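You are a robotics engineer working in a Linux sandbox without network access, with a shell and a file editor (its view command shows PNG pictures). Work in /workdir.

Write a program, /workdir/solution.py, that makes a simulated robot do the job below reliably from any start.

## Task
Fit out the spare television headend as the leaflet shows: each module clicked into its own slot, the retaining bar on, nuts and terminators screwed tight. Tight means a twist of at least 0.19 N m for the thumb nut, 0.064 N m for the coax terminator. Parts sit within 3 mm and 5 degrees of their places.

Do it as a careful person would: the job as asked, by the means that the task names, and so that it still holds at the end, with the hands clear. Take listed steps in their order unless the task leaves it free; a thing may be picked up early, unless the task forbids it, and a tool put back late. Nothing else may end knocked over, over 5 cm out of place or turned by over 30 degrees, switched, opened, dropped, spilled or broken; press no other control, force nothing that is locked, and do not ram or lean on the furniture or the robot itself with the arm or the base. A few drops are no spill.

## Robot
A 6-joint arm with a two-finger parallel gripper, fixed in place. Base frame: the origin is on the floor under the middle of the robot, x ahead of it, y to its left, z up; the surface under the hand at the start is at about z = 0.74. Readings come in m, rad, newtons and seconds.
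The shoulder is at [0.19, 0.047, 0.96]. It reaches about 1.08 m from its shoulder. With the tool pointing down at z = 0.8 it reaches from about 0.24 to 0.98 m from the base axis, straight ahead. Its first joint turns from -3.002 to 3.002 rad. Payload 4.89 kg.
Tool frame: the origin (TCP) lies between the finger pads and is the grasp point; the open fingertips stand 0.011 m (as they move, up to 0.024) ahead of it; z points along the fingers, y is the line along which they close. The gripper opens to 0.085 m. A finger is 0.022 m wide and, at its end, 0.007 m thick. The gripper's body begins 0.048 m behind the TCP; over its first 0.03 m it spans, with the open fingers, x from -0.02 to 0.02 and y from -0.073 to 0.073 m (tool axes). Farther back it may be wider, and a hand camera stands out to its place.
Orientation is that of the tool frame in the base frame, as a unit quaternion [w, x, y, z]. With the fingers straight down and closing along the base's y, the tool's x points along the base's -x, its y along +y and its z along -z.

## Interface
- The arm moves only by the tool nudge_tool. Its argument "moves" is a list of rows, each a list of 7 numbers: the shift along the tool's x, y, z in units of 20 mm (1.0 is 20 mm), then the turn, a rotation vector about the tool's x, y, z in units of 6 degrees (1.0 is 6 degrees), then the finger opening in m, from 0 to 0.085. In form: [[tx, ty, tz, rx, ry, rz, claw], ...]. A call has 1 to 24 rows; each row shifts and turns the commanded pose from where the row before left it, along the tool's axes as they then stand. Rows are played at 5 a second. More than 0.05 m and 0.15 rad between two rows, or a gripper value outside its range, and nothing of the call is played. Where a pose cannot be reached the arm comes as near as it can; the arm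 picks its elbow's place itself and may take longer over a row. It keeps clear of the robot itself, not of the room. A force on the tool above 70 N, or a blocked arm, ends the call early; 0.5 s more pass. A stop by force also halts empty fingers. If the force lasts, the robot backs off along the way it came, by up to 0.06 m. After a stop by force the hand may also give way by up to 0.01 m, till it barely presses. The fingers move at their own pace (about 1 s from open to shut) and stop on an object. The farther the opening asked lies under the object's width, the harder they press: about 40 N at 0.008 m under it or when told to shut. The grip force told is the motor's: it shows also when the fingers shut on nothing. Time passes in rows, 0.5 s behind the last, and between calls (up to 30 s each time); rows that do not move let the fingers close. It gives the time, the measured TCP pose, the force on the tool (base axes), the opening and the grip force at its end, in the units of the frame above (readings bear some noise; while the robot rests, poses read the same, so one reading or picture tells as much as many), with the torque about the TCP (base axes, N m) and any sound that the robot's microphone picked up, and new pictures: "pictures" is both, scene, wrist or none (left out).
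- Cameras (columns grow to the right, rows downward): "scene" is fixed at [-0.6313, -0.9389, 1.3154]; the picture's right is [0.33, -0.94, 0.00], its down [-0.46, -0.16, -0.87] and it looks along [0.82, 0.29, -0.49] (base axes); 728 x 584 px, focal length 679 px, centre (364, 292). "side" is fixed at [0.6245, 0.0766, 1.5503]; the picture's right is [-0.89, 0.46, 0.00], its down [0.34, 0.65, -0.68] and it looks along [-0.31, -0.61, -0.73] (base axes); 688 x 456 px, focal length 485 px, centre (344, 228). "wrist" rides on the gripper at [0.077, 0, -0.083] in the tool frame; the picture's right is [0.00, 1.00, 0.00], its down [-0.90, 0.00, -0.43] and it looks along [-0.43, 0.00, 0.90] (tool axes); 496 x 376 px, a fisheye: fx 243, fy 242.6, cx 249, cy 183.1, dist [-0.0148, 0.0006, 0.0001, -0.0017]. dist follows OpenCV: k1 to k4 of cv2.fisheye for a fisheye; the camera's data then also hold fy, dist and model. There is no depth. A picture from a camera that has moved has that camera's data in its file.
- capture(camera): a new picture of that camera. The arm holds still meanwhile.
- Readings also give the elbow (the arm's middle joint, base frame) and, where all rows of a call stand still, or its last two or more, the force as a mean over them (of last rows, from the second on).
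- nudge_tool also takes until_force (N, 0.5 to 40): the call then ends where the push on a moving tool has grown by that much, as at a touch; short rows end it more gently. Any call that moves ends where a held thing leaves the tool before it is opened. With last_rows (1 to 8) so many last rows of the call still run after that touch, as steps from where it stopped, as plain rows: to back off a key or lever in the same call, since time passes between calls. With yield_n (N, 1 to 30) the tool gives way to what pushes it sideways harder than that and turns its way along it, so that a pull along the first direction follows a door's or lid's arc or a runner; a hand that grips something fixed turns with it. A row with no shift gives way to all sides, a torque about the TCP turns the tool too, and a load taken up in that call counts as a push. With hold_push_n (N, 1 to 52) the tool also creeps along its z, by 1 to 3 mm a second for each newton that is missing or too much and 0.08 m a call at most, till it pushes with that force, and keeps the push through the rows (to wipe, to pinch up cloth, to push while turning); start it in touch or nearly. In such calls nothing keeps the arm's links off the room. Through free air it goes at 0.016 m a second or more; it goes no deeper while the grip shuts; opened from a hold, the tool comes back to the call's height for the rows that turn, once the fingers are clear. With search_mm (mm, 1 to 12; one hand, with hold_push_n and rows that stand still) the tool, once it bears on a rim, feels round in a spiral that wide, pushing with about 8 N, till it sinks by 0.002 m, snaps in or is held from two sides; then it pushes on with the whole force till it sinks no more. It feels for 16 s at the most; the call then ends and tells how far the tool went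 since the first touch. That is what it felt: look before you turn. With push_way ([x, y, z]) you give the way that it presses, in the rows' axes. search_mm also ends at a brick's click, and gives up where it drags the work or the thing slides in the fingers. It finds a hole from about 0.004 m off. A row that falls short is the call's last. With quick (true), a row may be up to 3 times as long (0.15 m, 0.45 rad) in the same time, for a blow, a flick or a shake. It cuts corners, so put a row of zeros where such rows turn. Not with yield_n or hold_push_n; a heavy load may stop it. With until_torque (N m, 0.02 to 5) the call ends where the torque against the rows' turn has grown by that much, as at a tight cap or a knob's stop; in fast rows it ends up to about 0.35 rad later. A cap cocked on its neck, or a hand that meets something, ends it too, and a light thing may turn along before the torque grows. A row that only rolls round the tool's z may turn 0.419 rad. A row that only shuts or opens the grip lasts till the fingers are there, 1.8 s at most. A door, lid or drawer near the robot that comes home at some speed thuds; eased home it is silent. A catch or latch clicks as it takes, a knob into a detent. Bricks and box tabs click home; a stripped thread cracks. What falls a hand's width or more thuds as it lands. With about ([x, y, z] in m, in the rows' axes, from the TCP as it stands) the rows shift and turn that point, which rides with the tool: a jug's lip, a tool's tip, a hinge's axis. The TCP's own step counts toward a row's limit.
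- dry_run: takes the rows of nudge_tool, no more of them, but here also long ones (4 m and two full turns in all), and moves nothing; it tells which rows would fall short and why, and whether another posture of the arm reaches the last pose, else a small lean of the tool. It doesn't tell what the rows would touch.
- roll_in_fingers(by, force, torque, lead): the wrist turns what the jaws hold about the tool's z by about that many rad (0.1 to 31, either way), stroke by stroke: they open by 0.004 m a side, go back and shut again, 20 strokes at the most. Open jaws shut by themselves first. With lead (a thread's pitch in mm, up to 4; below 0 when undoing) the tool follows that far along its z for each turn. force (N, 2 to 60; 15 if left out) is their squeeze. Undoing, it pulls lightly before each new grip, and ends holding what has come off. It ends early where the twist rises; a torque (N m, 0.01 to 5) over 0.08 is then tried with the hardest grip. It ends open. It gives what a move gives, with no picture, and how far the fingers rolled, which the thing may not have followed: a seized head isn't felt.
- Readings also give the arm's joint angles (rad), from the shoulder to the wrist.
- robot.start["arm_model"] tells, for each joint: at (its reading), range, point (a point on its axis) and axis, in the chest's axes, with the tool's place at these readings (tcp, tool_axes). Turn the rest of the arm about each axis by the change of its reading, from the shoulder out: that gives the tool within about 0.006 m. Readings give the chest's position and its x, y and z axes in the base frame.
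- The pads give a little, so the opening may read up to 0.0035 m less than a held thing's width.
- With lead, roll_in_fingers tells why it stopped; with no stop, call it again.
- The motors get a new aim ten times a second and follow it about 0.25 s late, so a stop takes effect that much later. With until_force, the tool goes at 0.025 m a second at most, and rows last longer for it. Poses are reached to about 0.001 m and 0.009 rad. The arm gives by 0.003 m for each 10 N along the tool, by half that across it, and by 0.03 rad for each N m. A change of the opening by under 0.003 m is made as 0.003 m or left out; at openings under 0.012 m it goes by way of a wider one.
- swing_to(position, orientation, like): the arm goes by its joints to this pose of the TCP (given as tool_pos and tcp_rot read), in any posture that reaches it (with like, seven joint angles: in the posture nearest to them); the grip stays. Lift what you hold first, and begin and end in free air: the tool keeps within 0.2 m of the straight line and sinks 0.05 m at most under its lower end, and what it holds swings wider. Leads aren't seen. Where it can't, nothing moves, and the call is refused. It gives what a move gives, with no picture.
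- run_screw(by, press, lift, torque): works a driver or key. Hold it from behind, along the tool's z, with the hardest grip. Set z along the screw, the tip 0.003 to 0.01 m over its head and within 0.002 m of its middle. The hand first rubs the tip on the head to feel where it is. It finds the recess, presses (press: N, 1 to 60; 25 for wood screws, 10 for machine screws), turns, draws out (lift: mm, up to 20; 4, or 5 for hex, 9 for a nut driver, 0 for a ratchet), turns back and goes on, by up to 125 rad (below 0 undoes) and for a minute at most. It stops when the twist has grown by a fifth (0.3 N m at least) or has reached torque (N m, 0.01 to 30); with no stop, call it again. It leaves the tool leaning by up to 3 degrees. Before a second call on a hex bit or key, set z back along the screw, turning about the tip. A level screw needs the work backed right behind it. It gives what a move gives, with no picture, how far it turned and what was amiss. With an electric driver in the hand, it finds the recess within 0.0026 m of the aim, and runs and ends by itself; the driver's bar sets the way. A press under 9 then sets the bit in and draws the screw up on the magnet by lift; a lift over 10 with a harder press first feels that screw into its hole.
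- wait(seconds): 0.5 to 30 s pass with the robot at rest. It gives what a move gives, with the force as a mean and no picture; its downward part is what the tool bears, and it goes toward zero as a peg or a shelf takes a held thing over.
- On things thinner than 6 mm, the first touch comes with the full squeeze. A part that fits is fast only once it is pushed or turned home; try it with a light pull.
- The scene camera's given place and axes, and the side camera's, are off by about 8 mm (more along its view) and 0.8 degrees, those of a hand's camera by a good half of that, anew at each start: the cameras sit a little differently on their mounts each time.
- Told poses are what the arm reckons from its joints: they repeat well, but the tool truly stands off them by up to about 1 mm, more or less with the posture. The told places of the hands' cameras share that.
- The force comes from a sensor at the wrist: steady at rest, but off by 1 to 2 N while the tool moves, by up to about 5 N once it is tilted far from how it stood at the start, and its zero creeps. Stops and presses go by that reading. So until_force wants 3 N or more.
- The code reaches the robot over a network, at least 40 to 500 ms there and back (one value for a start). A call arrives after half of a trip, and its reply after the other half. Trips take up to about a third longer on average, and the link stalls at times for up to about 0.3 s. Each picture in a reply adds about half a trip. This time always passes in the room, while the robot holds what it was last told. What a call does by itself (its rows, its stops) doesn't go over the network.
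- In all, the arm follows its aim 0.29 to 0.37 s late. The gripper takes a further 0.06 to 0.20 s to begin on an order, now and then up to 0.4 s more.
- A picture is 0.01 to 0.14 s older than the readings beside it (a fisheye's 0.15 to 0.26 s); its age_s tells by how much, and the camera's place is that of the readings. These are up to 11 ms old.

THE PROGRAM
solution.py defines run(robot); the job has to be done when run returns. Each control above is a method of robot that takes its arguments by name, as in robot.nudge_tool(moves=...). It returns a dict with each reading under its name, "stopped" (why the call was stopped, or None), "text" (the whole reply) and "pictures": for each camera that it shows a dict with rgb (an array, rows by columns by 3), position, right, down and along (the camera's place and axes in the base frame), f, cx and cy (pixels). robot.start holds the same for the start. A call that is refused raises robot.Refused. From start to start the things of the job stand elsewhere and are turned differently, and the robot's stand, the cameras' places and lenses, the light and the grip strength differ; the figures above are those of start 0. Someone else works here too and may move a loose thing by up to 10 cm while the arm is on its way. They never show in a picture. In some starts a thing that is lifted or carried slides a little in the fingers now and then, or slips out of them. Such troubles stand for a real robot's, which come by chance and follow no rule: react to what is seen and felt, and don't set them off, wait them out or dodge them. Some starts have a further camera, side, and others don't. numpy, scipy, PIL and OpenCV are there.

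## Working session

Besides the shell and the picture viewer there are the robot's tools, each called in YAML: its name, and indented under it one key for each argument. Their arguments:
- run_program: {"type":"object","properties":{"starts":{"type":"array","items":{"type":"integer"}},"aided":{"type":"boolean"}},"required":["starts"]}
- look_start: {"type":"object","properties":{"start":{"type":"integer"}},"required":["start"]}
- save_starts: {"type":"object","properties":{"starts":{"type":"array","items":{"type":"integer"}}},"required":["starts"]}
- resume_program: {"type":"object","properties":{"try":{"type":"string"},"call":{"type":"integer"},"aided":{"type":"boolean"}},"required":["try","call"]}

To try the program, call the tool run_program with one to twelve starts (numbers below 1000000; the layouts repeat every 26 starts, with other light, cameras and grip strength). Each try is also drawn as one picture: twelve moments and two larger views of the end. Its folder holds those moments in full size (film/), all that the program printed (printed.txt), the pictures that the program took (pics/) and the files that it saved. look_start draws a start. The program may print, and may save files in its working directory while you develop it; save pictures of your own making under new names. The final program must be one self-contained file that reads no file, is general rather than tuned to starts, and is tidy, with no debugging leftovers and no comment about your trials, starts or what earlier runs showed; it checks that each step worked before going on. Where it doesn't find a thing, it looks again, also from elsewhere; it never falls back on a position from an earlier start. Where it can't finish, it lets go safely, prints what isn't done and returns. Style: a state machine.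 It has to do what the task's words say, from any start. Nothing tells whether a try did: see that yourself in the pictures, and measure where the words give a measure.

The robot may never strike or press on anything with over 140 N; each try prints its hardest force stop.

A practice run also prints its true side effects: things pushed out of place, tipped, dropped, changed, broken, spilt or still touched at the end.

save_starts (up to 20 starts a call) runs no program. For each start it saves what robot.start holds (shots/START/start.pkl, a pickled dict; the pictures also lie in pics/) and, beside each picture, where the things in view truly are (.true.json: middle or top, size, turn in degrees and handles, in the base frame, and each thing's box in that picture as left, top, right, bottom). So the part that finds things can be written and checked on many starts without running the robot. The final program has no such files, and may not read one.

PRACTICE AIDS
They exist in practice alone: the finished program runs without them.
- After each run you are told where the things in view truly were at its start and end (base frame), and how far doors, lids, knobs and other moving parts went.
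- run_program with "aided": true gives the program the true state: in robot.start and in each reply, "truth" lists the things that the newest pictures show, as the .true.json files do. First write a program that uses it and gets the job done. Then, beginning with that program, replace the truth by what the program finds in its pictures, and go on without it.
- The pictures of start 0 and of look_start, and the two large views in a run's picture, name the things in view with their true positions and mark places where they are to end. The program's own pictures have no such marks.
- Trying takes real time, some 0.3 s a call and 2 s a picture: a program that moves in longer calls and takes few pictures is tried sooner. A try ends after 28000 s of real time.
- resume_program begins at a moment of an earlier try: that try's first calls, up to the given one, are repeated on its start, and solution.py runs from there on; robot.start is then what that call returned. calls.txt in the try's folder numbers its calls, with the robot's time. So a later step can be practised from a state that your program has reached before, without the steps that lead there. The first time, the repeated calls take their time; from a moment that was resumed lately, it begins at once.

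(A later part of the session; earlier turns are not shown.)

```bash
cd /workdir && head -8 runs/018_start39/notes.txt | cut -c1-900; cat src/d_space.py; sed -n '/^class Kinematics/,$p' src/a_geom.py
```

```text
> find_chassis chassis t0 w1
   view 0
   c1 t2.5 n13 p[-24.4,-592.0,1019.5] d[-65.2,102.5,-229.2] r[42,-89,-237] F[0.2,-0.1,-0.3] o0.0852   {'out of reach, approached as far as the arm can': "row 1 (row 1: the arm would meet the robot's body; short by 0.012 m and 0.0 rad)"}
!! chassis: the arm fell short
> back_off chassis t2 w5
   c2 t4.1 n3 p[-24.8,-592.3,1039.6] d[-0.4,-0.3,0.1] r[0,0,0] F[0.0,0.2,-0.4] o0.0852 {'until_force': 25}  
> find_chassis chassis t4 w6
   view 1
from c_models import *  # BUILD-DROP

# --------------------------------------------------------------------------------------------
# Keeping clear
# --------------------------------------------------------------------------------------------
PEDESTAL = Shape(box((-300, 170), 480, (0, 805)), cylinder(190, (800, 1040), (60, 0)))
FAR = 0.05  # room beyond this is not told apart


class Solids:
    """Placed shapes, as boxes and cylinders to measure distances from."""

    def __init__(self, placed):
        prisms = [(prism, T @ prism.middle) for shape, T in placed for prism in shape.prisms]
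        self.origin = np.array([T[:3, 3] for _, T in prisms])
        self.axes = np.array([T[:3, :3] for _, T in prisms])
        self.half = np.array([prism.half for prism, _ in prisms])
        self.rounding = np.array([prism.rounding for prism, _ in prisms])
        self.extent = np.einsum("nij,nj->ni", np.abs(self.axes), self.half)

    def room(self, balls):
        """The least distance from any of the balls (x, y, z, radius)."""
        points, radius = balls[:, :3], balls[:, 3:]
        low, high = (points - radius).min(axis=0) - FAR, (points + radius).max(axis=0) + FAR
        near = np.all((self.origin + self.extent > low) & (self.origin - self.extent < high), axis=1)
        if not near.any():
            return FAR
        out = np.abs((points - self.origin[near, None]) @ self.axes[near]) - self.half[near, None]
        rounding = self.rounding[near, None]

        def joined(a, b):
            return np.sqrt(np.maximum(a, 0) ** 2 + np.maximum(b, 0) ** 2) + np.minimum(np.maximum(a, b), 0)

        distance = joined(joined(out[..., 0] + rounding, out[..., 1] + rounding) - rounding, out[..., 2])
        return min(FAR, (distance - radius.T).min())


def carried(T, balls):
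    return np.column_stack([apply(T, balls[:, :3]), balls[:, 3]])


class Space:
    """The room that the table, the placed shapes and the robot itself leave to the arm."""

    DOUBT = 2 * MM

    def __init__(self, kinematics, table, placed):
        self.kin, self.table = kinematics, table
        self.solids = Solids(list(placed) + [(PEDESTAL, np.eye(4))])

    def room_of(self, balls):
        return min(self.solids.room(balls) - self.DOUBT, (balls[:, 2] - balls[:, 3]).min() - self.table)

    def arm_room(self, q):
        shoulder, elbow, wrist, tool = self.kin.links(q)
        upper = apply(shoulder, [(0, self.kin.offset, z) for z in np.linspace(0, self.kin.upper, 8)])
        fore = apply(elbow, [(0, 0.01, z) for z in np.linspace(0, self.kin.fore, 8)])
        joints = apply(wrist, [(0, self.kin.offset, 0), (self.kin.wrist, self.kin.offset, 0)])
        hand = apply(tool, [(0, 0, 0.0), (0, 0.045, -0.06), (0, -0.045, -0.06), (0.07, 0, -0.11), (0, 0, -0.15)])
        apart = np.linalg.norm(hand[:, None] - np.vstack([upper, fore]), axis=2).min()
        balls = np.column_stack([np.vstack([fore[3:], joints]), np.full(7, 0.07)])
        return min(self.room_of(balls), apart - 0.095)

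    def room(self, T, opening, load=None, q=None):
        """Room left to the hand, its load (balls in the tool frame) and the arm; below zero if there is none."""
        q = self.kin.solve(T) if q is None else q
        if q is None:
            return -1.0
        hand = Hand.at(opening).balls
        room = self.room_of(carried(T, hand if load is None else np.vstack([hand, load])))
        return room if room < -FAR else min(room, self.arm_room(q))

    def raised(self, T, rise):
        """Joint angles for the pose lifted by `rise`, drawn in toward the base where the reach needs it."""
        inward = -unit(np.r_[T[:2, 3] - self.kin.base[:2], 0])
        for pull in (0, 0.02, 0.05, 0.09, 0.14, -0.04, -0.08):
            q = self.kin.solve(shift(*(rise * UP + pull * inward)) @ T)
            if q is not None:
                return q
        return None

    def route(self, q_from, goal, opening, load=None, margin=0.018):
        """Joint waypoints of the lowest clear way to the goal, or None."""
        q_to, start = self.kin.solve(goal), self.kin.forward(q_from)
        if q_to is None or self.room(goal, opening, load, q_to) < -4 * MM:
            return None
        ends = [(T[:3, 3], self.room(T, opening, load, q)) for T, q in ((start, q_from), (goal, q_to))]
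        slack = min(0, self.kin.slack(q_from)) - 0.02

        def need(point):
            """Near its ends the way may have as little room as they have."""
            needs = [(np.linalg.norm(point - end), room - 1.5 * MM) for end, room in ends]
            return min(margin, *[room if far < 0.12 else max(room, 0) + 0.2 * (far - 0.1) for far, room in needs])

        def clear(a, b):
            count = int(np.abs(b - a) @ (1.0, 0.9, 0.6, 0.35, 0.3, 0.2) / 0.015) + 1
            for i in sorted(range(count + 1), key=lambda i: (i % 4, i)):
                q = a + (b - a) * i / count
                T = self.kin.forward(q)
                if self.kin.slack(q) < slack or self.room(T, opening, load, q) < need(T[:3, 3]):
                    return False
            return True

        def over(q, T, room):
            rises = [(0, q)] + [(rise, self.raised(T, rise)) for rise in (0.025, 0.05, 0.08, 0.11, 0.15, 0.2, 0.27, 0.35)]
            return [(rise, top, functools.cache(functools.partial(clear, q, top)))
                    for rise, top in rises if top is not None and (room > -4 * MM or rise > 0.06)]

        def across(a, b):
            """Straight on, or else round the robot's post."""
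            if all(self.kin.slack(q) >= slack for q in np.linspace(a, b, 20)):
                return [a, b]
            behind, ahead = sorted((a, b), key=lambda q: q[0])
            return [a, np.r_[min(ahead[0], -1.75), behind[1:]], b]

        pairs = itertools.product(over(q_from, start, ends[0][1]), over(q_to, goal, ends[1][1]))
        for (_, up, can_rise), (_, down, can_sink) in sorted(pairs, key=lambda pair: pair[0][0] + pair[1][0]):
            way = across(up, down)
            if can_rise() and can_sink() and all(map(clear, way, way[1:])):
                return [q_from, *way, q_to]
        return None
class Kinematics:
    """Closed-form model of the arm, in the elbow-up, wrist-down posture."""

    POST = np.array([(-2.3, 1.0), (-2.09, 0.8), (-1.97, 0.65), (-1.9, 0.5), (-1.865, 0.35), (-1.84, 0), (-1.5, -0.18),
                     (-1.0, -0.6), (0.2, -0.6), (0.6, -0.3), (1.2, -0.22), (1.95, 0.05), (2.1, 0.2), (2.12, 2)])

    def __init__(self, start):
        model = start["arm_model"]
        points = np.array(model["point"]) + start["chest position"]
        tcp = np.array(model["tcp"]) + start["chest position"]
        side = np.array(model["axis"][1])
        tool_z = np.array(model["axis"][6])

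        def in_plane(v):
            return np.linalg.norm(v - side * (v @ side))

        self.base = points[0]
        self.upper = in_plane(points[3] - points[1])
        self.fore = in_plane(points[4] - points[3])
        self.offset = (points[5] - points[0]) @ side
        self.wrist = -(tcp - points[5]) @ np.array(model["axis"][5])
        self.hand = (tcp - points[5]) @ tool_z
        self.limits = np.delete(np.array(model["range"]), 2, axis=0)

    def links(self, q):
        """Frames of the shoulder, the elbow, the wrist's first joint and the tool."""
        shoulder = shift(*self.base) @ rot_z(q[0]) @ rot_y(q[1])
        elbow = shoulder @ shift(z=self.upper) @ rot_y(q[2])
        wrist = elbow @ shift(z=self.fore) @ rot_y(-q[3])
        tool = (wrist @ shift(self.wrist, self.offset) @ rot_x(np.pi / 2 - q[4]) @ DOWN
                @ rot_z(q[5]) @ shift(z=self.hand))
        return shoulder, elbow, wrist, tool

    def forward(self, q):
        return self.links(q)[3]

    def slack(self, q):
        """By how much the second joint lies over the least that keeps the arm off the robot's post."""
        return q[1] - np.interp(q[0], *self.POST.T)

    def solve(self, T):
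        """Joint angles for a tool pose, or None where the arm cannot take it."""
        z = T[:3, 2]
        centre = T[:3, 3] - self.hand * z - self.base
        radius = np.hypot(centre[0], centre[1])
        if radius < self.offset + 0.08:
            return None
        q0 = wrap(np.arctan2(centre[1], centre[0]) - np.arcsin(self.offset / radius))
        out = np.array([np.cos(q0), np.sin(q0), 0.0])
        side = np.array([-out[1], out[0], 0.0])
        q4 = np.arccos(np.clip(z @ side, -1, 1))
        pitch = np.arctan2(-z @ out, -z[2])
        ahead = np.cos(pitch) * out - np.sin(pitch) * UP
        q5 = np.arctan2(T[:3, 1] @ ahead, -T[:3, 0] @ ahead)
        joint = centre - self.wrist * ahead
        r, h = joint @ out, joint[2]
        cos_elbow = (r * r + h * h - self.upper ** 2 - self.fore ** 2) / (2 * self.upper * self.fore)
        if abs(cos_elbow) > 1:
            return None
        q2 = np.arccos(cos_elbow)
        q1 = np.arctan2(r, h) - np.arctan2(self.fore * np.sin(q2), self.upper + self.fore * cos_elbow)
        q = np.array([q0, q1, q2, q1 + q2 - pitch, q4, q5])
        margin = np.array([0.05, 0.05, 0.15, 0.05, 0.05, 0.06])
        inside = np.all(q > self.limits[:, 0] + margin) and np.all(q < self.limits[:, 1] - margin)
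        return q if inside and 0.4 < q4 < np.pi - 0.4 and self.slack(q) > 0 else None
```

```bash
cd /workdir && cat src/f4_scene.py
```

```text
from f3_search import *  # BUILD-DROP


# --------------------------------------------------------------------------------------------
# What is known of the table and the things on it
# --------------------------------------------------------------------------------------------
class Thing:
    """A part has a `seat` in the chassis's frame; up to `proud` over that it is on its way in, and `hover` over it clear."""

    def __init__(self, name, kind, seat=None, proud=0.03, hover=0.117, thread=None):
        self.name, self.kind, self.shape = name, kind, kind.shape
        self.seat, self.proud, self.hover, self.thread = seat, proud, hover, thread
        self.is_module = seat is not None and len(kind.shape.grooves) > 0
        self.pose = None  # while it is unknown, or in the hand
        self.done = False
        self.setbacks = self.moves = 0

    @property
    def centre(self):
        return apply(self.pose, self.shape.centre)


Thread = collections.namedtuple("Thread", "pitch torque top")  # mm, N m, and the height of the stud or port in mm


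def parts_list():
    """The parts in the leaflet's order."""
    def at(x, y=0, z=PLATE):
        return shift(x * MM, y * MM, z * MM)

    def card(colour, x):
        return Thing(f"{colour} card", module_kind(22, "light" if colour == "white" else colour, (IN_POCKET - BODY - 8) * MM), at(x))

    nut = cap_kind(Shape(cylinder(25, (5, 17), bevel=0.7), cylinder(14, (0, 5.5))), "dark", [UP, -UP, X])
    terminator = cap_kind(Shape(cylinder(14.5, (0, 20), bevel=1.1)), "brass", [UP, -UP, X])
    return [Thing("power module", module_kind(44, "light"), at(-136)),
            card("orange", -99), card("blue", -73), card("white", -47), card("green", -21), card("purple", 5), card("yellow", 31),
            Thing("blank filler", module_kind(22, "dark", plug=False), at(57)),
            Thing("fan module", module_kind(34, "teal"), at(89)),
            Thing("retaining bar", bar_kind(), at(np.mean(STUDS), STUD_Y, WASHER_TOP + BAR_HEIGHT / 2), 0.007, 0.036),
            *[Thing(f"{side} thumb nut", nut, at(x, STUD_Y, WASHER_TOP + BAR_HEIGHT), 0.011, 0.022, Thread(1.0, 0.25, STUD_TOP))
              for side, x in zip(("left", "right"), STUDS)],
            *[Thing(f"{side} terminator", terminator, at(PORT_X, y, 95), 0.011, 0.022, Thread(0.8, 0.09, PORT_TOP))
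              for side, y in zip(("front", "rear"), PORTS)]]


Fit = collections.namedtuple("Fit", "merit pose")  # the merit runs from 0 to 1
SURE, FAIR = 0.72, 0.55
HOLE = 0.5  # the contrast, as a logarithm, that tells a cap's hole from its closed end


def best_fit(*fits):
    return max(fits, key=lambda fit: fit.merit)


class Scene:
    def __init__(self):
        half_turn = [rot_z(np.pi)]
        self.table = 0.74
        self.chassis = Thing("chassis", Kind(chassis_shape(), "red frame", twins=half_turn))
        self.easel = Thing("leaflet", Kind(easel_shape(), "light"))
        self.card_stand = Thing("card stand", Kind(Shape(box(180, 220, (0, 36))), "wood", turns=half_turn))
        self.module_stand = Thing("module stand", Kind(Shape(box(131, 110, (0, 36))), "wood", turns=half_turn))
        self.holders = [self.chassis, self.card_stand, self.module_stand]
        self.parts = parts_list()
        self.things = [*self.holders, self.easel, *self.parts]
        self.rim = np.zeros((0, 3))  # the lines that bound the table top
        self.floor = self.bare = None  # a grid over the table, and the distance of each of its points from clutter or an edge
        self.limits = [(Shape(box(3000, 3000, (0, 275))), shift(z=self.table))]  # what the arm stays out of, besides the things
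        self.clutter = []
        self.rng = np.random.default_rng(0)

    def placed(self, *without):
        return [(thing.shape, thing.pose) for thing in self.things if thing.pose is not None and thing not in without]

    def space(self, kinematics, *without):
        clutter = [(shape, T) for shape, T in self.clutter
                   if all(part.pose is None or np.linalg.norm((part.centre - T[:3, 3])[:2]) > part.shape.radius + 0.03 for part in self.parts)]
        return Space(kinematics, self.table, self.placed(*without) + self.limits + clutter)

    def seat(self, part):
        return self.chassis.pose @ part.seat

    def put_chassis(self, T):
        self.chassis.pose = T
        for part in self.parts:
            if part.done:
                part.pose = self.seat(part)

    # ---- finding things ----

    def sighting(self, thing, view):
        others = [other for other in self.things if other is not thing and other.pose is not None]
        alike = [(other.shape, other.pose) for other in others if other.kind.colour == thing.kind.colour]
        return Sighting(view, thing.kind.colour, self.placed(thing), alike)

    def views_of(self, thing, point, views, count=5):
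        """The views that show the surroundings of a point best."""
        points = point + 0.5 * (thing.shape.bounds - thing.shape.centre) * (1, 1, 0)
        shown = [np.mean(view.sees(points) & (sight(view.eye, points, self.placed(thing), 0) > 0.95)) for view in views]
        worth = [share / (0.2 + np.linalg.norm(view.eye - point)) for share, view in zip(shown, views)]
        return [views[i] for i in np.argsort(worth)[::-1][:count] if shown[i] > 0.2]

    def sunk(self, thing, T, *without):
        """How deep a thing would reach into the table or into others."""
        points = apply(T, thing.kind.facets[0])
        room = Solids(self.placed(thing, *without) + [(PEDESTAL, np.eye(4))]).room(np.column_stack([points, 0 * points[:, 0]]))
        return -min(room, points[:, 2].min() - self.table)

    def refine(self, thing, poses, sightings, spread=(4, 4, 0.4, 0.3, 0.3, 4), loyalty=0.0):
        """Fits the edges, from the likeliest of the poses and of their twins, which have to be better by `loyalty`."""
        kind, views, given = thing.kind, [s.view for s in sightings], len(poses)
        poses = np.array([*poses, *[kind.flipped(T, turn) for T in poses for turn in kind.twins if loyalty < 1]])
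        handicap = loyalty * (np.arange(len(poses)) >= given)
        scores = rating(kind, sightings, poses) * (1 - 2 * handicap)
        fits = []
        for i in kind.unlike(poses, scores, 3, 0.1 * kind.girth):
            if scores[i] >= 0.8 * scores.max():
                T, support = fit_edges(thing.shape, poses[i], views, self.placed(thing), spread, reaches=(5, 3, 2, 1.5, 1.2))
                if thing.seat is not None and self.sunk(thing, T, *(self.holders if T[2, 2] > 0.9 else ())) > 4.5 * MM:
                    support /= 2
                fits.append(Fit(np.sqrt(support * likeness(kind, sightings, [T])[0]) - handicap[i], T))
        return best_fit(*fits)

    def find(self, thing, views, floor, tossed=False):
        """Seeks a thing over a floor grid; a `tossed` one also on top of other things."""
        kind, rng, centre = thing.kind, self.rng, thing.shape.centre
        sightings = {view: self.sighting(thing, view) for view in views}
        heights = np.arange(0.008, 0.18, 0.012) if tossed else np.unique([round(apply(T, centre)[2], 3) for T in kind.found_as])
        best = Fit(0.0, None)
        on_table = np.all(floor[..., :2] @ self.rim[:, :2].T + self.rim[:, 2] < 0.04 - kind.girth / 2, axis=-1)
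        for cloud, odds in itertools.islice(patches_of_colour(kind, list(sightings.values()), floor, heights, on_table), 4):
            near = [sightings[view] for view in self.views_of(thing, odds @ cloud, views)]
            if len(near) < 2:
                continue
            count = 110 * int(kind.shape.radius / kind.girth + 3)
            centres = rng.choice(cloud, count, p=odds) + rng.normal(size=(count, 3)) * CELL / 2
            rests = np.array(kind.found_as)[rng.integers(len(kind.found_as), size=count)]
            seeds = nudged(rests, centre, centres * (1, 1, 0) + self.table * UP, rng.uniform(-np.pi, np.pi, (count, 1)) * UP)
            poses = climb(kind, near, seeds, SLIDING, rng)
            best = best_fit(best, self.refine(thing, poses, near))
            if best.merit < SURE and thing.seat is not None:
                turns = rng.normal(size=(count, 3)) * rng.random((count, 1)) ** 2
                tumbled = nudged(seeds, centre, centres - seeds[:, :3] @ np.r_[centre, 1], turns)
                fit = self.refine(thing, climb(kind, near, np.vstack([poses, tumbled]), TUMBLING, rng), near, (4, 4, 4, 5, 5, 5))
                best = best_fit(best, Fit(fit.merit - 0.04, fit.pose))
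            if best.merit > (FAIR if thing.seat is None else 0.65):
                break
        trace_fit("find", thing, best, views, self)  # BUILD-DROP
        return best

    def seek(self, thing, views, floor, least=FAIR, tossed=False):
        """Tells whether the thing was found, and notes its pose if so."""
        fit = self.find(thing, views, floor, tossed)
        if fit.merit > least:
            thing.pose = fit.pose
        return fit.merit > least

    def seek_near(self, part, views, spot):
        """The same for a part that was lost over a spot: it may have fallen into its seat."""
        if np.linalg.norm((self.seat(part)[:2, 3] - spot[:2])) < 0.04:
            seats = [shift(z=rise) @ self.seat(part) for rise in (0.002, 0.007)]
            fit = self.refine(part, seats, [self.sighting(part, view) for view in views], (1, 1, 3, 1, 1, 1))
            trace_fit("at seat", part, fit, views, self)  # BUILD-DROP
            if fit.merit > 0.6:
                part.pose = fit.pose
                return True
        return self.seek(part, views, grid(shift(*spot), 0.25, 0.25), tossed=True)

    def refresh(self, spot, views, without):
        """Measures again the loose things around a spot, or all of them."""
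        for thing in [self.card_stand, self.module_stand, *self.parts]:
            if thing is not without and thing.pose is not None and not thing.done:
                near = self.views_of(thing, thing.centre, views, 3)
                if len(near) > 1 and (spot is None or np.linalg.norm((thing.centre - spot)[:2]) < 0.12 + thing.shape.radius):
                    self.follow(thing, near)

    def is_placed(self, part):
        """Tells whether a part stands in its slot, on the studs or on its thread, home or not."""
        seat = self.seat(part)
        rise = np.clip((part.centre - apply(seat, part.shape.centre))[2], 0, part.proud)
        return part.kind.differ(shift(z=-rise) @ part.pose, seat) < 4.5 * MM

    def follow(self, thing, views):
        """Measures a thing where it was, or else seeks it near by. Tells whether it was found."""
        spread = (4, 4, 1.5, 2, 2, 4) if thing.seat is not None else (4, 4, 0.4, 0.3, 0.3, 4)
        fit = self.refine(thing, [thing.pose], [self.sighting(thing, view) for view in views], spread, 0.06 * thing.is_module)
        trace_fit("follow", thing, fit, views, self)  # BUILD-DROP
        if fit.merit < SURE:
            reach = 0.12 + thing.shape.radius
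            other = self.find(thing, views, grid(shift(*thing.centre[:2], self.table), reach, reach), tossed=thing.setbacks > 0)
            fit = best_fit(fit, Fit(other.merit - 0.03, other.pose))
        if fit.merit > FAIR:
            thing.pose = fit.pose
        return fit.merit > FAIR

    def in_stand(self, part):
        return part.name.endswith("card") and not part.done and part.pose is not None and part.pose[2, 2] > 0.9 and not self.is_placed(part)

    def find_cards(self, views):
        """Tells the cards in the stand's pockets apart by the colour of their tops. They all face one way."""
        cards = [part for part in self.parts if part.name.endswith("card") and part.pose is None]
        pockets = [self.card_stand.pose @ shift(x * MM, y * MM, IN_POCKET * MM) for x, y in POCKETS]
        top = np.array([(0, y, FLANGE) for y in (-40, -30, -20, 37)] + [(0, y, HANDLE_TOP) for y in (-3, 0, 3)]) * MM
        for card in cards:
            shares = glow([Sighting(view, card.kind.colour) for view in views], np.array([apply(T, top) for T in pockets])).mean(axis=1)
            card.pose = pockets[shares.argmax()] if shares.max() > 0.3 else None
        sightings = {card: [self.sighting(card, view) for view in views] for card in cards if card.pose is not None}
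        ways = [[self.refine(card, [card.pose @ rot_z(turn)], sightings[card], loyalty=1) for card in sightings] for turn in (0, np.pi)]
        note("  ways", [[round(float(fit.merit), 2) for fit in fits] for fits in ways])  # BUILD-DROP
        for card, fit in zip(sightings, max(ways, key=lambda fits: sum(fit.merit for fit in fits))):
            trace_fit("pocket", card, fit, views, self)  # BUILD-DROP
            card.pose = fit.pose if fit.merit > 0.45 else None
        self.follow(self.card_stand, views)

    def square_up(self, views, mount_spread=None):
        """Fits the chassis by the rim of its red, and tells its ends apart: the plate is closed at the end of the ports."""
        level = shift(*self.chassis.pose[:2, 3], self.table) @ rot_z(yaw_of(self.chassis.pose))
        T, _ = fit_edges(self.chassis.shape, level, views, [], (20, 20, 0.01, 0.01, 0.01, 5), reaches=(25, 16, 10, 6, 4),
                         mount_spread=mount_spread, edges=red_rim)
        plate = np.array([(x, y, PLATE) for x in (115, 122, 129) for y in (-20, 0, 20)]) * MM
        sightings = [Sighting(view, "red") for view in views]
        self.put_chassis(max(T, T @ rot_z(np.pi), key=lambda T: glow(sightings, apply(T, plate)).mean()))

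    def calibrate(self, views, height_spread):
        """Fits the chassis, the table's height and the camera's seat on the hand together. Tells whether that worked."""
        chassis = self.chassis
        level = shift(z=self.table - chassis.pose[2, 3]) @ chassis.pose
        T, support = fit_edges(chassis.shape, level, views, [], (10, 10, height_spread, 0.01, 0.01, 3),
                               reaches=(5, 4, 3, 3, 2, 2, 1.5, 1.2), mount_spread=(4, 4, 4, 1, 1, 1))
        trace_fit("calibrate", chassis, Fit(support, T), views, self)  # BUILD-DROP
        if support > 0.66:
            self.put_chassis(T)
            self.table = T[2, 3]
        else:
            views[0].camera.correction = np.eye(4)
        return support > 0.66

    def sight_chassis(self, view, load):
        """The chassis's pose as one close view shows it, past the placed shapes of the load; None if it is not there."""
        chassis, others = self.chassis, self.placed(self.chassis) + load
        if len(outline_in(view, chassis.shape, chassis.pose, others)[0]) < 60:
            return chassis.pose
        T, support = fit_edges(chassis.shape, chassis.pose, [view], others, (1, 1, 0.1, 0.01, 0.01, 0.3), reaches=(4, 3, 2, 1.5, 1.2))
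        trace_fit("sight", chassis, Fit(support, T), [view], self)  # BUILD-DROP
        return T if support > 0.55 and chassis.kind.differ(T, chassis.pose) < 3 * MM else None

    def polish(self, part, views):
        """Fits a part's pose once more; one that rests may only slide and turn on its support."""
        level = part.kind.settled(part.pose, self.table)
        T, spread = (part.pose, (2, 2, 1, 1, 1, 2)) if level is None else (level, (2, 2, 0.02, 0.02, 0.02, 2))
        part.pose = fit_edges(part.shape, T, views, self.placed(part), spread, reaches=(2.5, 2, 1.5, 1.2))[0]
        trace_fit("polish" if level is None else "level", part, Fit(1, part.pose), views, self)  # BUILD-DROP

    def confirm(self, part, view):
        """Tells whether one view shows the part where it is thought to be."""
        T, support = fit_edges(part.shape, part.pose, [view], self.placed(part), (2, 2, 0.5, 0.5, 0.5, 2), reaches=(5, 3, 2, 1.5))
        fit = Fit(np.sqrt(support * likeness(part.kind, [self.sighting(part, view)], [T])[0]), T)
        trace_fit("confirm", part, fit, [view], self)  # BUILD-DROP
        return fit.merit > 0.45 and part.kind.differ(T, part.pose) < 6 * MM

    def hole_contrast(self, cap, T, views):
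        """How much darker than its rim the middle of the end at the origin of T looks; None if no view shows it."""
        angles = np.arange(12) * 30 * DEG
        ring = np.column_stack([np.cos(angles), np.sin(angles), 0 * angles])
        hole, rim = apply(T, MM * ring), apply(T, ring * 5.8 * MM)
        contrasts = []
        for view in views:
            if -T[:3, 2] @ unit(view.eye - T[:3, 3]) > 0.45 and view.sees(rim).all() and sight(view.eye, hole, self.placed(cap), 0).min() > 0.98:
                bright = view.tones[..., 0]
                contrasts.append(np.median(sample(bright, view.project(rim))) - np.median(sample(bright, view.project(hole))))
        return np.mean(contrasts) if contrasts else None

    def orient(self, cap, views):
        """Tells the open end of a nut or terminator by its dark hole. Tells whether either end was seen."""
        flipped = cap.kind.flipped(cap.pose, cap.kind.twins[0])
        here, there = self.hole_contrast(cap, cap.pose, views), self.hole_contrast(cap, flipped, views)
        note(f"  hole {here} {there}")  # BUILD-DROP
        if (HOLE if here is None else here) < (HOLE if there is None else there):
            cap.pose = flipped
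        return here is not None or there is not None

    def in_fingers(self, part, view, expected):
        """The pose of a held part in the tool's frame, measured in one view; it may have slid and swung between the pads."""
        kind, pads = part.kind, view.tool @ shift(z=finger_reach(view.opening) - 0.01)
        start = inv(pads) @ view.tool @ expected
        swings = [0] + [way * angle for angle in (3, 6, 9, 12, 16, 20, 25, 30, 35, 40, 46, 52, 60, 70) for way in (-1, 1)]
        slips = np.array(list(itertools.product(swings, (0, -3, 3, -6, 6, -9, 9), (0, -3, 3, 6, 9))))
        seeds = np.array([pads @ pose((x * MM, 0, z * MM), (0, swing * DEG, 0)) @ start for swing, x, z in slips])
        odds = 1 - 0.003 * np.abs(slips[:, 0]) - 0.008 * np.hypot(slips[:, 1], slips[:, 2])
        scores = odds * rating(kind, [Sighting(view, kind.colour)], seeds)
        fits = []
        for i in [0, *kind.unlike(seeds, scores, 10, 4 * MM)]:
            T, support = fit_edges(part.shape, seeds[i], [view], [], (2, 0.4, 2, 0.3, 2, 0.3), view.tool, reaches=(5, 3, 2, 1.5))
            slide, swing = gap(inv(pads) @ T @ inv(start), np.eye(4))
            odds = np.exp((0.4 if kind.round else 0.08) * (i == 0) - 20 * slide - 0.06 * swing)
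            fits.append((support * odds * len(outline_in(view, part.shape, T, [])[0]) ** 0.25, Fit(support, T)))
        fit = max(fits, key=lambda pair: pair[0])[1]
        trace_fit("held", part, fit, [view], self, expected=view.tool @ expected)  # BUILD-DROP
        return inv(view.tool) @ fit.pose if fit.merit > 0.35 else expected

    # ---- the table top ----

    def map_table(self, views):
        """Finds the table's far edge and the leaflet, by where the table shows bare."""
        plane = self.chassis.pose
        self.floor = grid(plane, 0.85, 0.6)
        shown = [sample(view.shows("table") * view.open, view.project(self.floor)) for view in views]
        bare = cv2.morphologyEx(np.uint8(np.max(shown, axis=0) > 0.6), cv2.MORPH_OPEN, np.ones((3, 3), np.uint8))
        _, labels, sizes, _ = cv2.connectedComponentsWithStats(bare)
        top = np.argwhere(labels == 1 + sizes[1:, cv2.CC_STAT_AREA].argmax())[:, ::-1].astype(np.int32)
        self.top = cv2.fillConvexPoly(np.zeros_like(bare), cv2.convexHull(top), 1) > 0
        self.rim = ConvexHull(self.floor[self.top][:, :2]).equations
        far = apply(inv(plane), self.floor[self.top])[:, 1].max() / MM
        self.limits = [(Shape(box(4000, (far, far + 900), (0, 1500))), plane), (Shape(box(3000, 3000, (0, 125))), plane)]

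        half = self.easel.shape.high[0]
        inner = [(x, y, 0) for x in np.linspace(-1, 1, 15) * (half - 0.008) for y in (0.008, 0.03, 0.08)]
        outer = [(x, y, 0) for x in np.linspace(-half, half, 15) for y in (-0.008, -0.03)]
        outer += [(side * (half + x), y, 0) for side in (-1, 1) for x in (0.008, 0.03) for y in (0.01, 0.04, 0.07)]
        blurred = cv2.GaussianBlur(np.float32(bare), (0, 0), 1)
        best = Fit(0.0, None)
        for turn in np.arange(-60, 61, 2) * DEG:
            kernel = np.zeros((121, 121), np.float32)
            for points, sign in ((inner, -1), (outer, 1)):
                x, y, _ = np.round(apply(rot_z(turn), points) / CELL).astype(int).T + 60
                kernel[y, x] = sign / len(points)
            match = cv2.filter2D(blurred, -1, kernel, borderType=cv2.BORDER_CONSTANT) * self.top
            peak = np.unravel_index(match.argmax(), match.shape)
            best = best_fit(best, Fit(match[peak], shift(*self.floor[peak]) @ rot_z(yaw_of(plane) + turn)))
        trace_fit("footprint", self.easel, best, views, self)  # BUILD-DROP
        if best.merit > FAIR:
            self.easel.pose = fit_edges(self.easel.shape, best.pose, views, self.placed(self.easel), (4, 4, 0.4, 0.1, 0.1, 1))[0]

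    def map_clutter(self, views):
        """Marks what stands on the table besides the known things."""
        sightings = [Sighting(view, "table", self.placed()) for view in views]
        seen, bare = np.sum([s.at(apply(s.back, self.floor + 2 * MM * UP)) for s in sightings], axis=0)
        clutter = cv2.morphologyEx(np.uint8((seen > 0.5) & (bare < 0.3) & self.top), cv2.MORPH_OPEN, np.ones((5, 5), np.uint8))
        self.bare = CELL * cv2.distanceTransform(np.uint8(self.top & (clutter == 0)), cv2.DIST_L2, 3)
        self.limits, self.clutter = self.limits[:1], []
        for outline in cv2.findContours(clutter, cv2.RETR_EXTERNAL, cv2.CHAIN_APPROX_SIMPLE)[0]:
            middle, size, angle = cv2.minAreaRect(self.floor[outline[:, 0, 1], outline[:, 0, 0], :2].astype(np.float32))
            if min(size) > 0.035:
                self.clutter.append((Shape(box(size[0] / MM + 10, size[1] / MM + 10, (0, 130))), shift(*middle, self.table) @ rot_z(angle * DEG)))
```

```bash
cd /workdir && cat src/c_models.py; cat dev/t_plan.py; cat dev/sub.py; cat dev/build.py; cat src/tracing.py
```

```text
from b_shape import *  # BUILD-DROP

# --------------------------------------------------------------------------------------------
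# The hand, and the things of the job (sizes in mm)
# --------------------------------------------------------------------------------------------
ALONG_X = frame((0, 0, 0), (0, 0, 1), (1, 0, 0))  # a prism's profile in y and z, drawn out along x


def slab(profile, x):
    x0, x1 = (-x / 2, x / 2) if np.isscalar(x) else x
    profile = np.array(profile, float)
    order = cv2.convexHull(profile.astype(np.float32), returnPoints=False).ravel()
    return Prism(profile[order] * MM, x0 * MM, x1 * MM, at=ALONG_X)


def finger_reach(opening):
    """How far the fingertips stand ahead of the TCP."""
    swing = 37.6 - (85 - opening / MM) / 2
    return (11 + 0.94 * (np.sqrt(57.15 ** 2 - swing ** 2) - 43)) * MM


class Hand:
    """The gripper at one opening: its fingers' shape, and balls that cover it with a safety margin."""

    def __init__(self, opening):
        inner, tip = opening / MM / 2, finger_reach(opening) / MM
        joint = np.array([inner + 7.8, tip - 44.6])
        turn = np.arctan2(37.6, 43) - np.arctan2(joint[0] - 12.7, joint[1] + 76.6)
        knuckle = joint + (17.8, -6.2)
        crank = np.array([30.6, -83.1]) + 31.7 * np.array([np.cos(turn - 0.12), np.sin(turn - 0.12)])

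        def link(a, b, radius):
            along = radius * unit(np.subtract(b, a))
            across = np.array([-along[1], along[0]])
            return [end + way * along * k + side * across * (1.4 - k)
                    for end, way in ((a, -1), (b, 1)) for side in (-1, 1) for k in (0.4, 1)]

        pad = [(inner, tip), (inner + 7.2, tip), (inner + 7.8, tip - 37.5), (inner, tip - 37.5)]
        back = [(inner + 7, tip - 3), (inner + 11, tip - 5), (inner + 14.5, tip - 42), (inner + 2, tip - 42)]
        pieces = [(pad, 22, 1.0), (back, 15, 1.5), (link(joint, knuckle, 6.5), 27, 2.5), (link(knuckle, crank, 7), 27, 3),
                  (link(joint, (12.7, -76.6), 6.5), 39, 2.5), (link(crank, (30.6, -83.1), 7), 27, 3)]
        prisms, balls = [], []
        for profile, width, margin in pieces:
            for side in (-1, 1):
                prisms.append(slab(np.array(profile) * (side, 1), width))
                points = Shape(prisms[-1]).surface((5 if margin < 2 else 11) * MM)
                balls.append(np.column_stack([points, np.full(len(points), margin * MM)]))
        self.pads = len(balls[0]) + len(balls[1])
        self.shape = Shape(*prisms, box(40, 50, (-90, -50)), box(66, 84, (-130, -72)))
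        body = [(x, y, -60, 12) for x in (-11, 0, 11) for y in (-15, 0, 15)]
        body += [(x, y, z, 20) for x in (-16, 16) for y in (-24, 0, 24) for z in (-86, -102)]
        body += [(0, 0, z, 46) for z in range(-122, -240, -20)]
        body += [(-42, y, z, 21) for y in (-18, 0, 18) for z in (-101, -116)]
        body += [(x, y, z, r) for y in (-12, 12) for x, z, r in ((81, -99, 22), (88, -112, 20), (55, -122, 16))]
        self.balls = np.vstack(balls + [np.array(body) * MM])

    @staticmethod
    @functools.lru_cache(maxsize=None)
    def in_mm(opening):
        return Hand(opening * MM)

    @staticmethod
    def at(opening):
        return Hand.in_mm(int(np.clip(round(opening / MM), 0, 85)))


PLATE = 91  # top of the chassis over the table
STUDS, STUD_Y, STUD_TOP, WASHER_TOP = (-175.2, 124.2), -44, 118.5, 95.4
PORT_X, PORTS, PORT_TOP = 166.4, (-16, 26), 104
HANDLE_Y, HANDLE_TOP, FLANGE, BODY = 12.5, 27, 2.5, 72
POCKETS, IN_POCKET = list(itertools.product((-69, -23, 23, 69), (-55, 55))), 85.5
BAR_HEIGHT, NUT_HEIGHT, TERMINATOR_HEIGHT = 14, 17, 20


def chassis_shape():
    """The chassis stands on the origin, its ports toward +x and its studs along the front, at -y."""
    prisms = [box(380, 104, (PLATE - 2, PLATE)), box(380, 76.5, (3, PLATE - 1.5)), box(382, 102, (0, 3))]
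    for x in STUDS:
        prisms += [cylinder(5.5, (WASHER_TOP, STUD_TOP), (x, STUD_Y), sides=12),
                   cylinder(15, (WASHER_TOP - 1, WASHER_TOP), (x, STUD_Y), sides=12)]
    for y in PORTS:
        prisms += [cylinder(9, (PLATE + 2.5, PORT_TOP), (PORT_X, y), sides=12),
                   cylinder(14, (PLATE, PLATE + 2.5), sides=6, at=shift(PORT_X * MM, y * MM) @ rot_z(np.pi / 2))]
    return Shape(*prisms)


def module_shape(thick, plug=True):
    """A module hangs from the origin, which lies on the underside of its flange; its handle is toward +y."""
    half = BODY / 2
    profile = [(side * y, z) for side in (-1, 1) for y, z in ((half, 0), (half, 3 - BODY), (half - 3, -BODY))]
    prisms = [slab(profile, thick), box(thick + 3, (-48, 44), (0, FLANGE)),
              box(12, (HANDLE_Y - 18, HANDLE_Y + 18), (0.5, HANDLE_TOP), bevel=2.5)]
    vents = [(np.array([side * thick / 2, y, -20.5 - 7 * k]) * MM, (0, 1, 0), (side, 0, 0))
             for side in (-1, 1) for y in range(-18, 19, 4) for k in range(6)]
    return Shape(*prisms, *[box(4, (-3, 27), (-BODY - 8, -BODY))] * plug, grooves=vents)


def easel_shape():
    """The leaflet leans back from the origin, toward +y, over its foot."""
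    return Shape(box(420, (0, 1), (0, 297), at=rot_x(-28 * DEG)), box(420, (2, 190), (0, 1)))
from gt import *
from h_plan import *
LOG.on=False
G=pickle.load(open('gt.pkl','rb'))
if sys.argv[1]=='self':
    for p in Scene().parts[::1]:
        if p.name.split()[0] in('blue','white','green','purple','yellow','right','rear'): continue
        o=[]
        for g in p.kind.grasps:
            m=[]
            for op,back in ((g.width,0),(g.gape,0),(g.gape,.01),(g.gape,.02),(g.gape,.04)):
                H=Hand.at(op); b=carried(g.tool@shift(z=-back),H.balls if op==g.gape else H.balls[H.pads:]); m.append(Solids([(p.shape,np.eye(4))]).room(b))
            o.append(round(min(m)*1e3))
        print(p.name,len(p.kind.skin),o)
    sys.exit()
from why import explain
import os
WHY=os.environ.get('WHY','').split(',')
for s in map(int,sys.argv[1:]):
    cam,vs,L=load(f'011_start{s}'); vs=[vs[0]]+vs[3:]; cam.balance(vs[:9]); sc=Scene(); sc.chassis.pose,cam.correction=cal[s]; sc.table=cal[s][0][2,3]
    kin=Kinematics(pickle.load(open(f'/workdir/shots/{s}/start.pkl','rb')))
    left=list(G[s])
    for t in sc.things[1:]:
        key={'card stand':'cstand','module stand':'mstand','blank filler':'filler','retaining bar':'bar'}.get(t.name,{'nut':'nut','terminator':'term'}.get(t.name.split()[-1],t.name.split()[0]))
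        for i,(n,k,T) in enumerate(left):
            if n==key: t.pose=T; left.pop(i); break
    sc.map_table(vs[:9]); sc.map_clutter(vs); msg=f'{s} clutter{len(sc.clutter)}'
    for p in sc.parts:
        t=time.time(); msg+=' '+p.name[:3]+':'
        for k in range(3):
            P=Planner(sc,kin,p)
            if k==0 and p.name[:3] in WHY: print(s,p.name,'r',np.linalg.norm((p.centre-kin.base)[:2]).round(2)); explain(P)
            if WHY[0]: break
            m=P.from_rest()
            if m is None: msg+='NONE'; break
            msg+=f'g{p.kind.grasps.index(m.grasp)}'; p.pose=m.target
            if m.to_seat: break
        p.done=True; p.pose=sc.seat(p)
        if time.time()-t>1: msg+=f'({time.time()-t:.0f}s)'
    print(msg,flush=True)
def sub(path,a,b):
    path='/workdir/src/'+path+'.py'; t=open(path).read(); assert t.count(a)==1,(path,t.count(a),a); open(path,'w').write(t.replace(a,b))
def between(path,a,b,new):
    path='/workdir/src/'+path+'.py'; t=open(path).read(); i=t.index(a); j=t.index(b,i+1) if b else len(t); open(path,'w').write(t[:i]+new+t[j:])
"""build.py dev|final: writes /workdir/solution.py"""
import sys,re,json
ORDER='a_geom b_shape c_models d_space e_view f1_edges f2_kinds f3_search f4_scene h_plan g_arm i_job'.split()
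dev=sys.argv[1]=='dev'
out=[open('/workdir/src/head.txt').read().rstrip('\n')+'\n']
for name in ORDER:
    lines=open(f'/workdir/src/{name}.py').read().split('\n')
    lines=[l for l in lines if not (l.endswith('# BUILD-DROP') and (not dev or l.startswith('from ')))]
    text='\n'.join(lines).strip('\n')+'\n'
    out.append(text if name=='a_geom' else '\n\n'+text)
    if dev and name=='a_geom':
        out.append('\n\n'+open('/workdir/src/tracing.py').read().replace('from a_geom import *\n',''))
text=''.join(out)
if dev:
    text+='''

import os
CFG=%r
def run(robot):
    only = CFG.get(os.getcwd().split('start')[-1])
    class Partial(Job):
        def choose(self):
            if not any(not p.done and any(w in p.name for w in only) for p in self.scene.parts): return self.finish
            parts = self.scene.parts
            self.scene.parts = [p for p in parts if any(w in p.name for w in only)]
            state = Job.choose(self)
            self.scene.parts = parts
            return state
    (Partial if only else Job)(robot).run()
'''%json.load(open('/workdir/dev/cfg.json'))
open('/workdir/solution.py','w').write(text)
compile(text,'solution.py','exec'); print(len(text.split('\n')),'lines')
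"""development only: logs calls, pictures and fits"""
import pickle, numpy as np, time, cv2
from a_geom import *
np.set_printoptions(suppress=True,linewidth=200,precision=4)
class LOG:
    f=None; p=None; views=0; calls=0; on=True; truth=None; t0=time.time()
def note(*a):
    if LOG.on=='print': print(*a); return
    if not LOG.on: return
    if LOG.f is None: LOG.f=open('notes.txt','w')
    print(*a,file=LOG.f,flush=True)
def dump(**k):
    if LOG.on is not True: return
    if LOG.p is None: LOG.p=open('log.pkl','wb')
    pickle.dump(k,LOG.p); LOG.p.flush()
KNOWN={'stopped','text','time','tool_pos','tcp_rot','contact_force','moment','opening','grip_force','joint angles','elbow','chest position','chest axes','pictures','truth','mean force','arm_model'}
def trace_call(arm,n,opt):
    l=arm.reply; LOG.calls+=1
    d=(arm.tool[:3,3]-arm.aim[:3,3])*1e3; r=rotvec_of(arm.tool@inv(arm.aim))*1e3
    ex={k.replace('the tool went since the first touch','went'):v for k,v in l.items() if k not in KNOWN and not k.startswith(('joints allow','stopped in'))}
    o={k:v for k,v in opt.items() if k not in('pictures','push_way')}
    J=lambda a:str(a.tolist()).replace(' ','')
    note(f"   c{LOG.calls} t{l['time']} n{n} p{J((arm.tool[:3,3]*1e3).round(1))} d{J(d.round(1))} r{J(r.round(0).astype(int))} F{J(arm.force.round(1))} o{l['opening']}",o or '',(l['stopped'] or '')[:130],ex or '')
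def trace_state(job,state):
    note(f"> {state.__name__} {job.part.name if job.part else ''} t{job.arm.reply['time']:.0f} w{time.time()-LOG.t0:.0f}")
def trace_view(arm,view,pic):
    view.id=LOG.views; LOG.views+=1; LOG.truth=arm.reply.get('truth') or LOG.truth
    dump(kind='view',id=view.id,pic={k:(cv2.imencode('.png',v)[1] if k=='rgb' else v) for k,v in pic.items()},tool=arm.tool,opening=arm.opening,call=LOG.calls,truth=LOG.truth,t=arm.reply['time'])
    note(f'   view {view.id}')
TRUE={'card':'channel card','nut':'thumb nut','terminator':'coax terminator','chassis':'headend chassis'}
def trace_fit(how,thing,fit,views,scene,expected=None):
    msg=''
    if fit.pose is not None:
        c=apply(fit.pose,thing.shape.centre)
        if scene.chassis.pose is not None: msg+=f' at{(apply(inv(scene.chassis.pose),c)*1e3).round().astype(int).tolist()} tilt{np.arccos(np.clip(fit.pose[2,2],-1,1))/DEG:.0f}'.replace(', ',',')
        if expected is not None:
            D=inv(views[0].tool)@fit.pose@inv(expected)@views[0].tool; msg+=f' slid{(D[:3,3]*1e3).round(1).tolist()}{(rotvec_of(D)/DEG).round(1).tolist()}'.replace(', ',',')
        elif thing.pose is not None: msg+=f' moved {thing.kind.differ(fit.pose,thing.pose)*1e3:.1f}'
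        n=TRUE.get(thing.name.split()[-1],thing.name); ts=[np.array(t['centre'])-c for t in LOG.truth or [] if t['name']==n]
        if ts: msg+=f' TRUE{(min(ts,key=np.linalg.norm)*1e3).round(1).tolist()}'.replace(', ',',')
    note(f'  {how} {thing.name} {fit.merit:.2f}{msg} cpu{time.process_time():.0f}')
    dump(kind='fit',how=how,name=thing.name,merit=fit.merit,pose=fit.pose,expected=expected,views=[v.id for v in views],poses={t.name:t.pose for t in scene.things},table=scene.table,correction=views[0].camera.correction,tone=views[0].camera.table_tone,call=LOG.calls)
```

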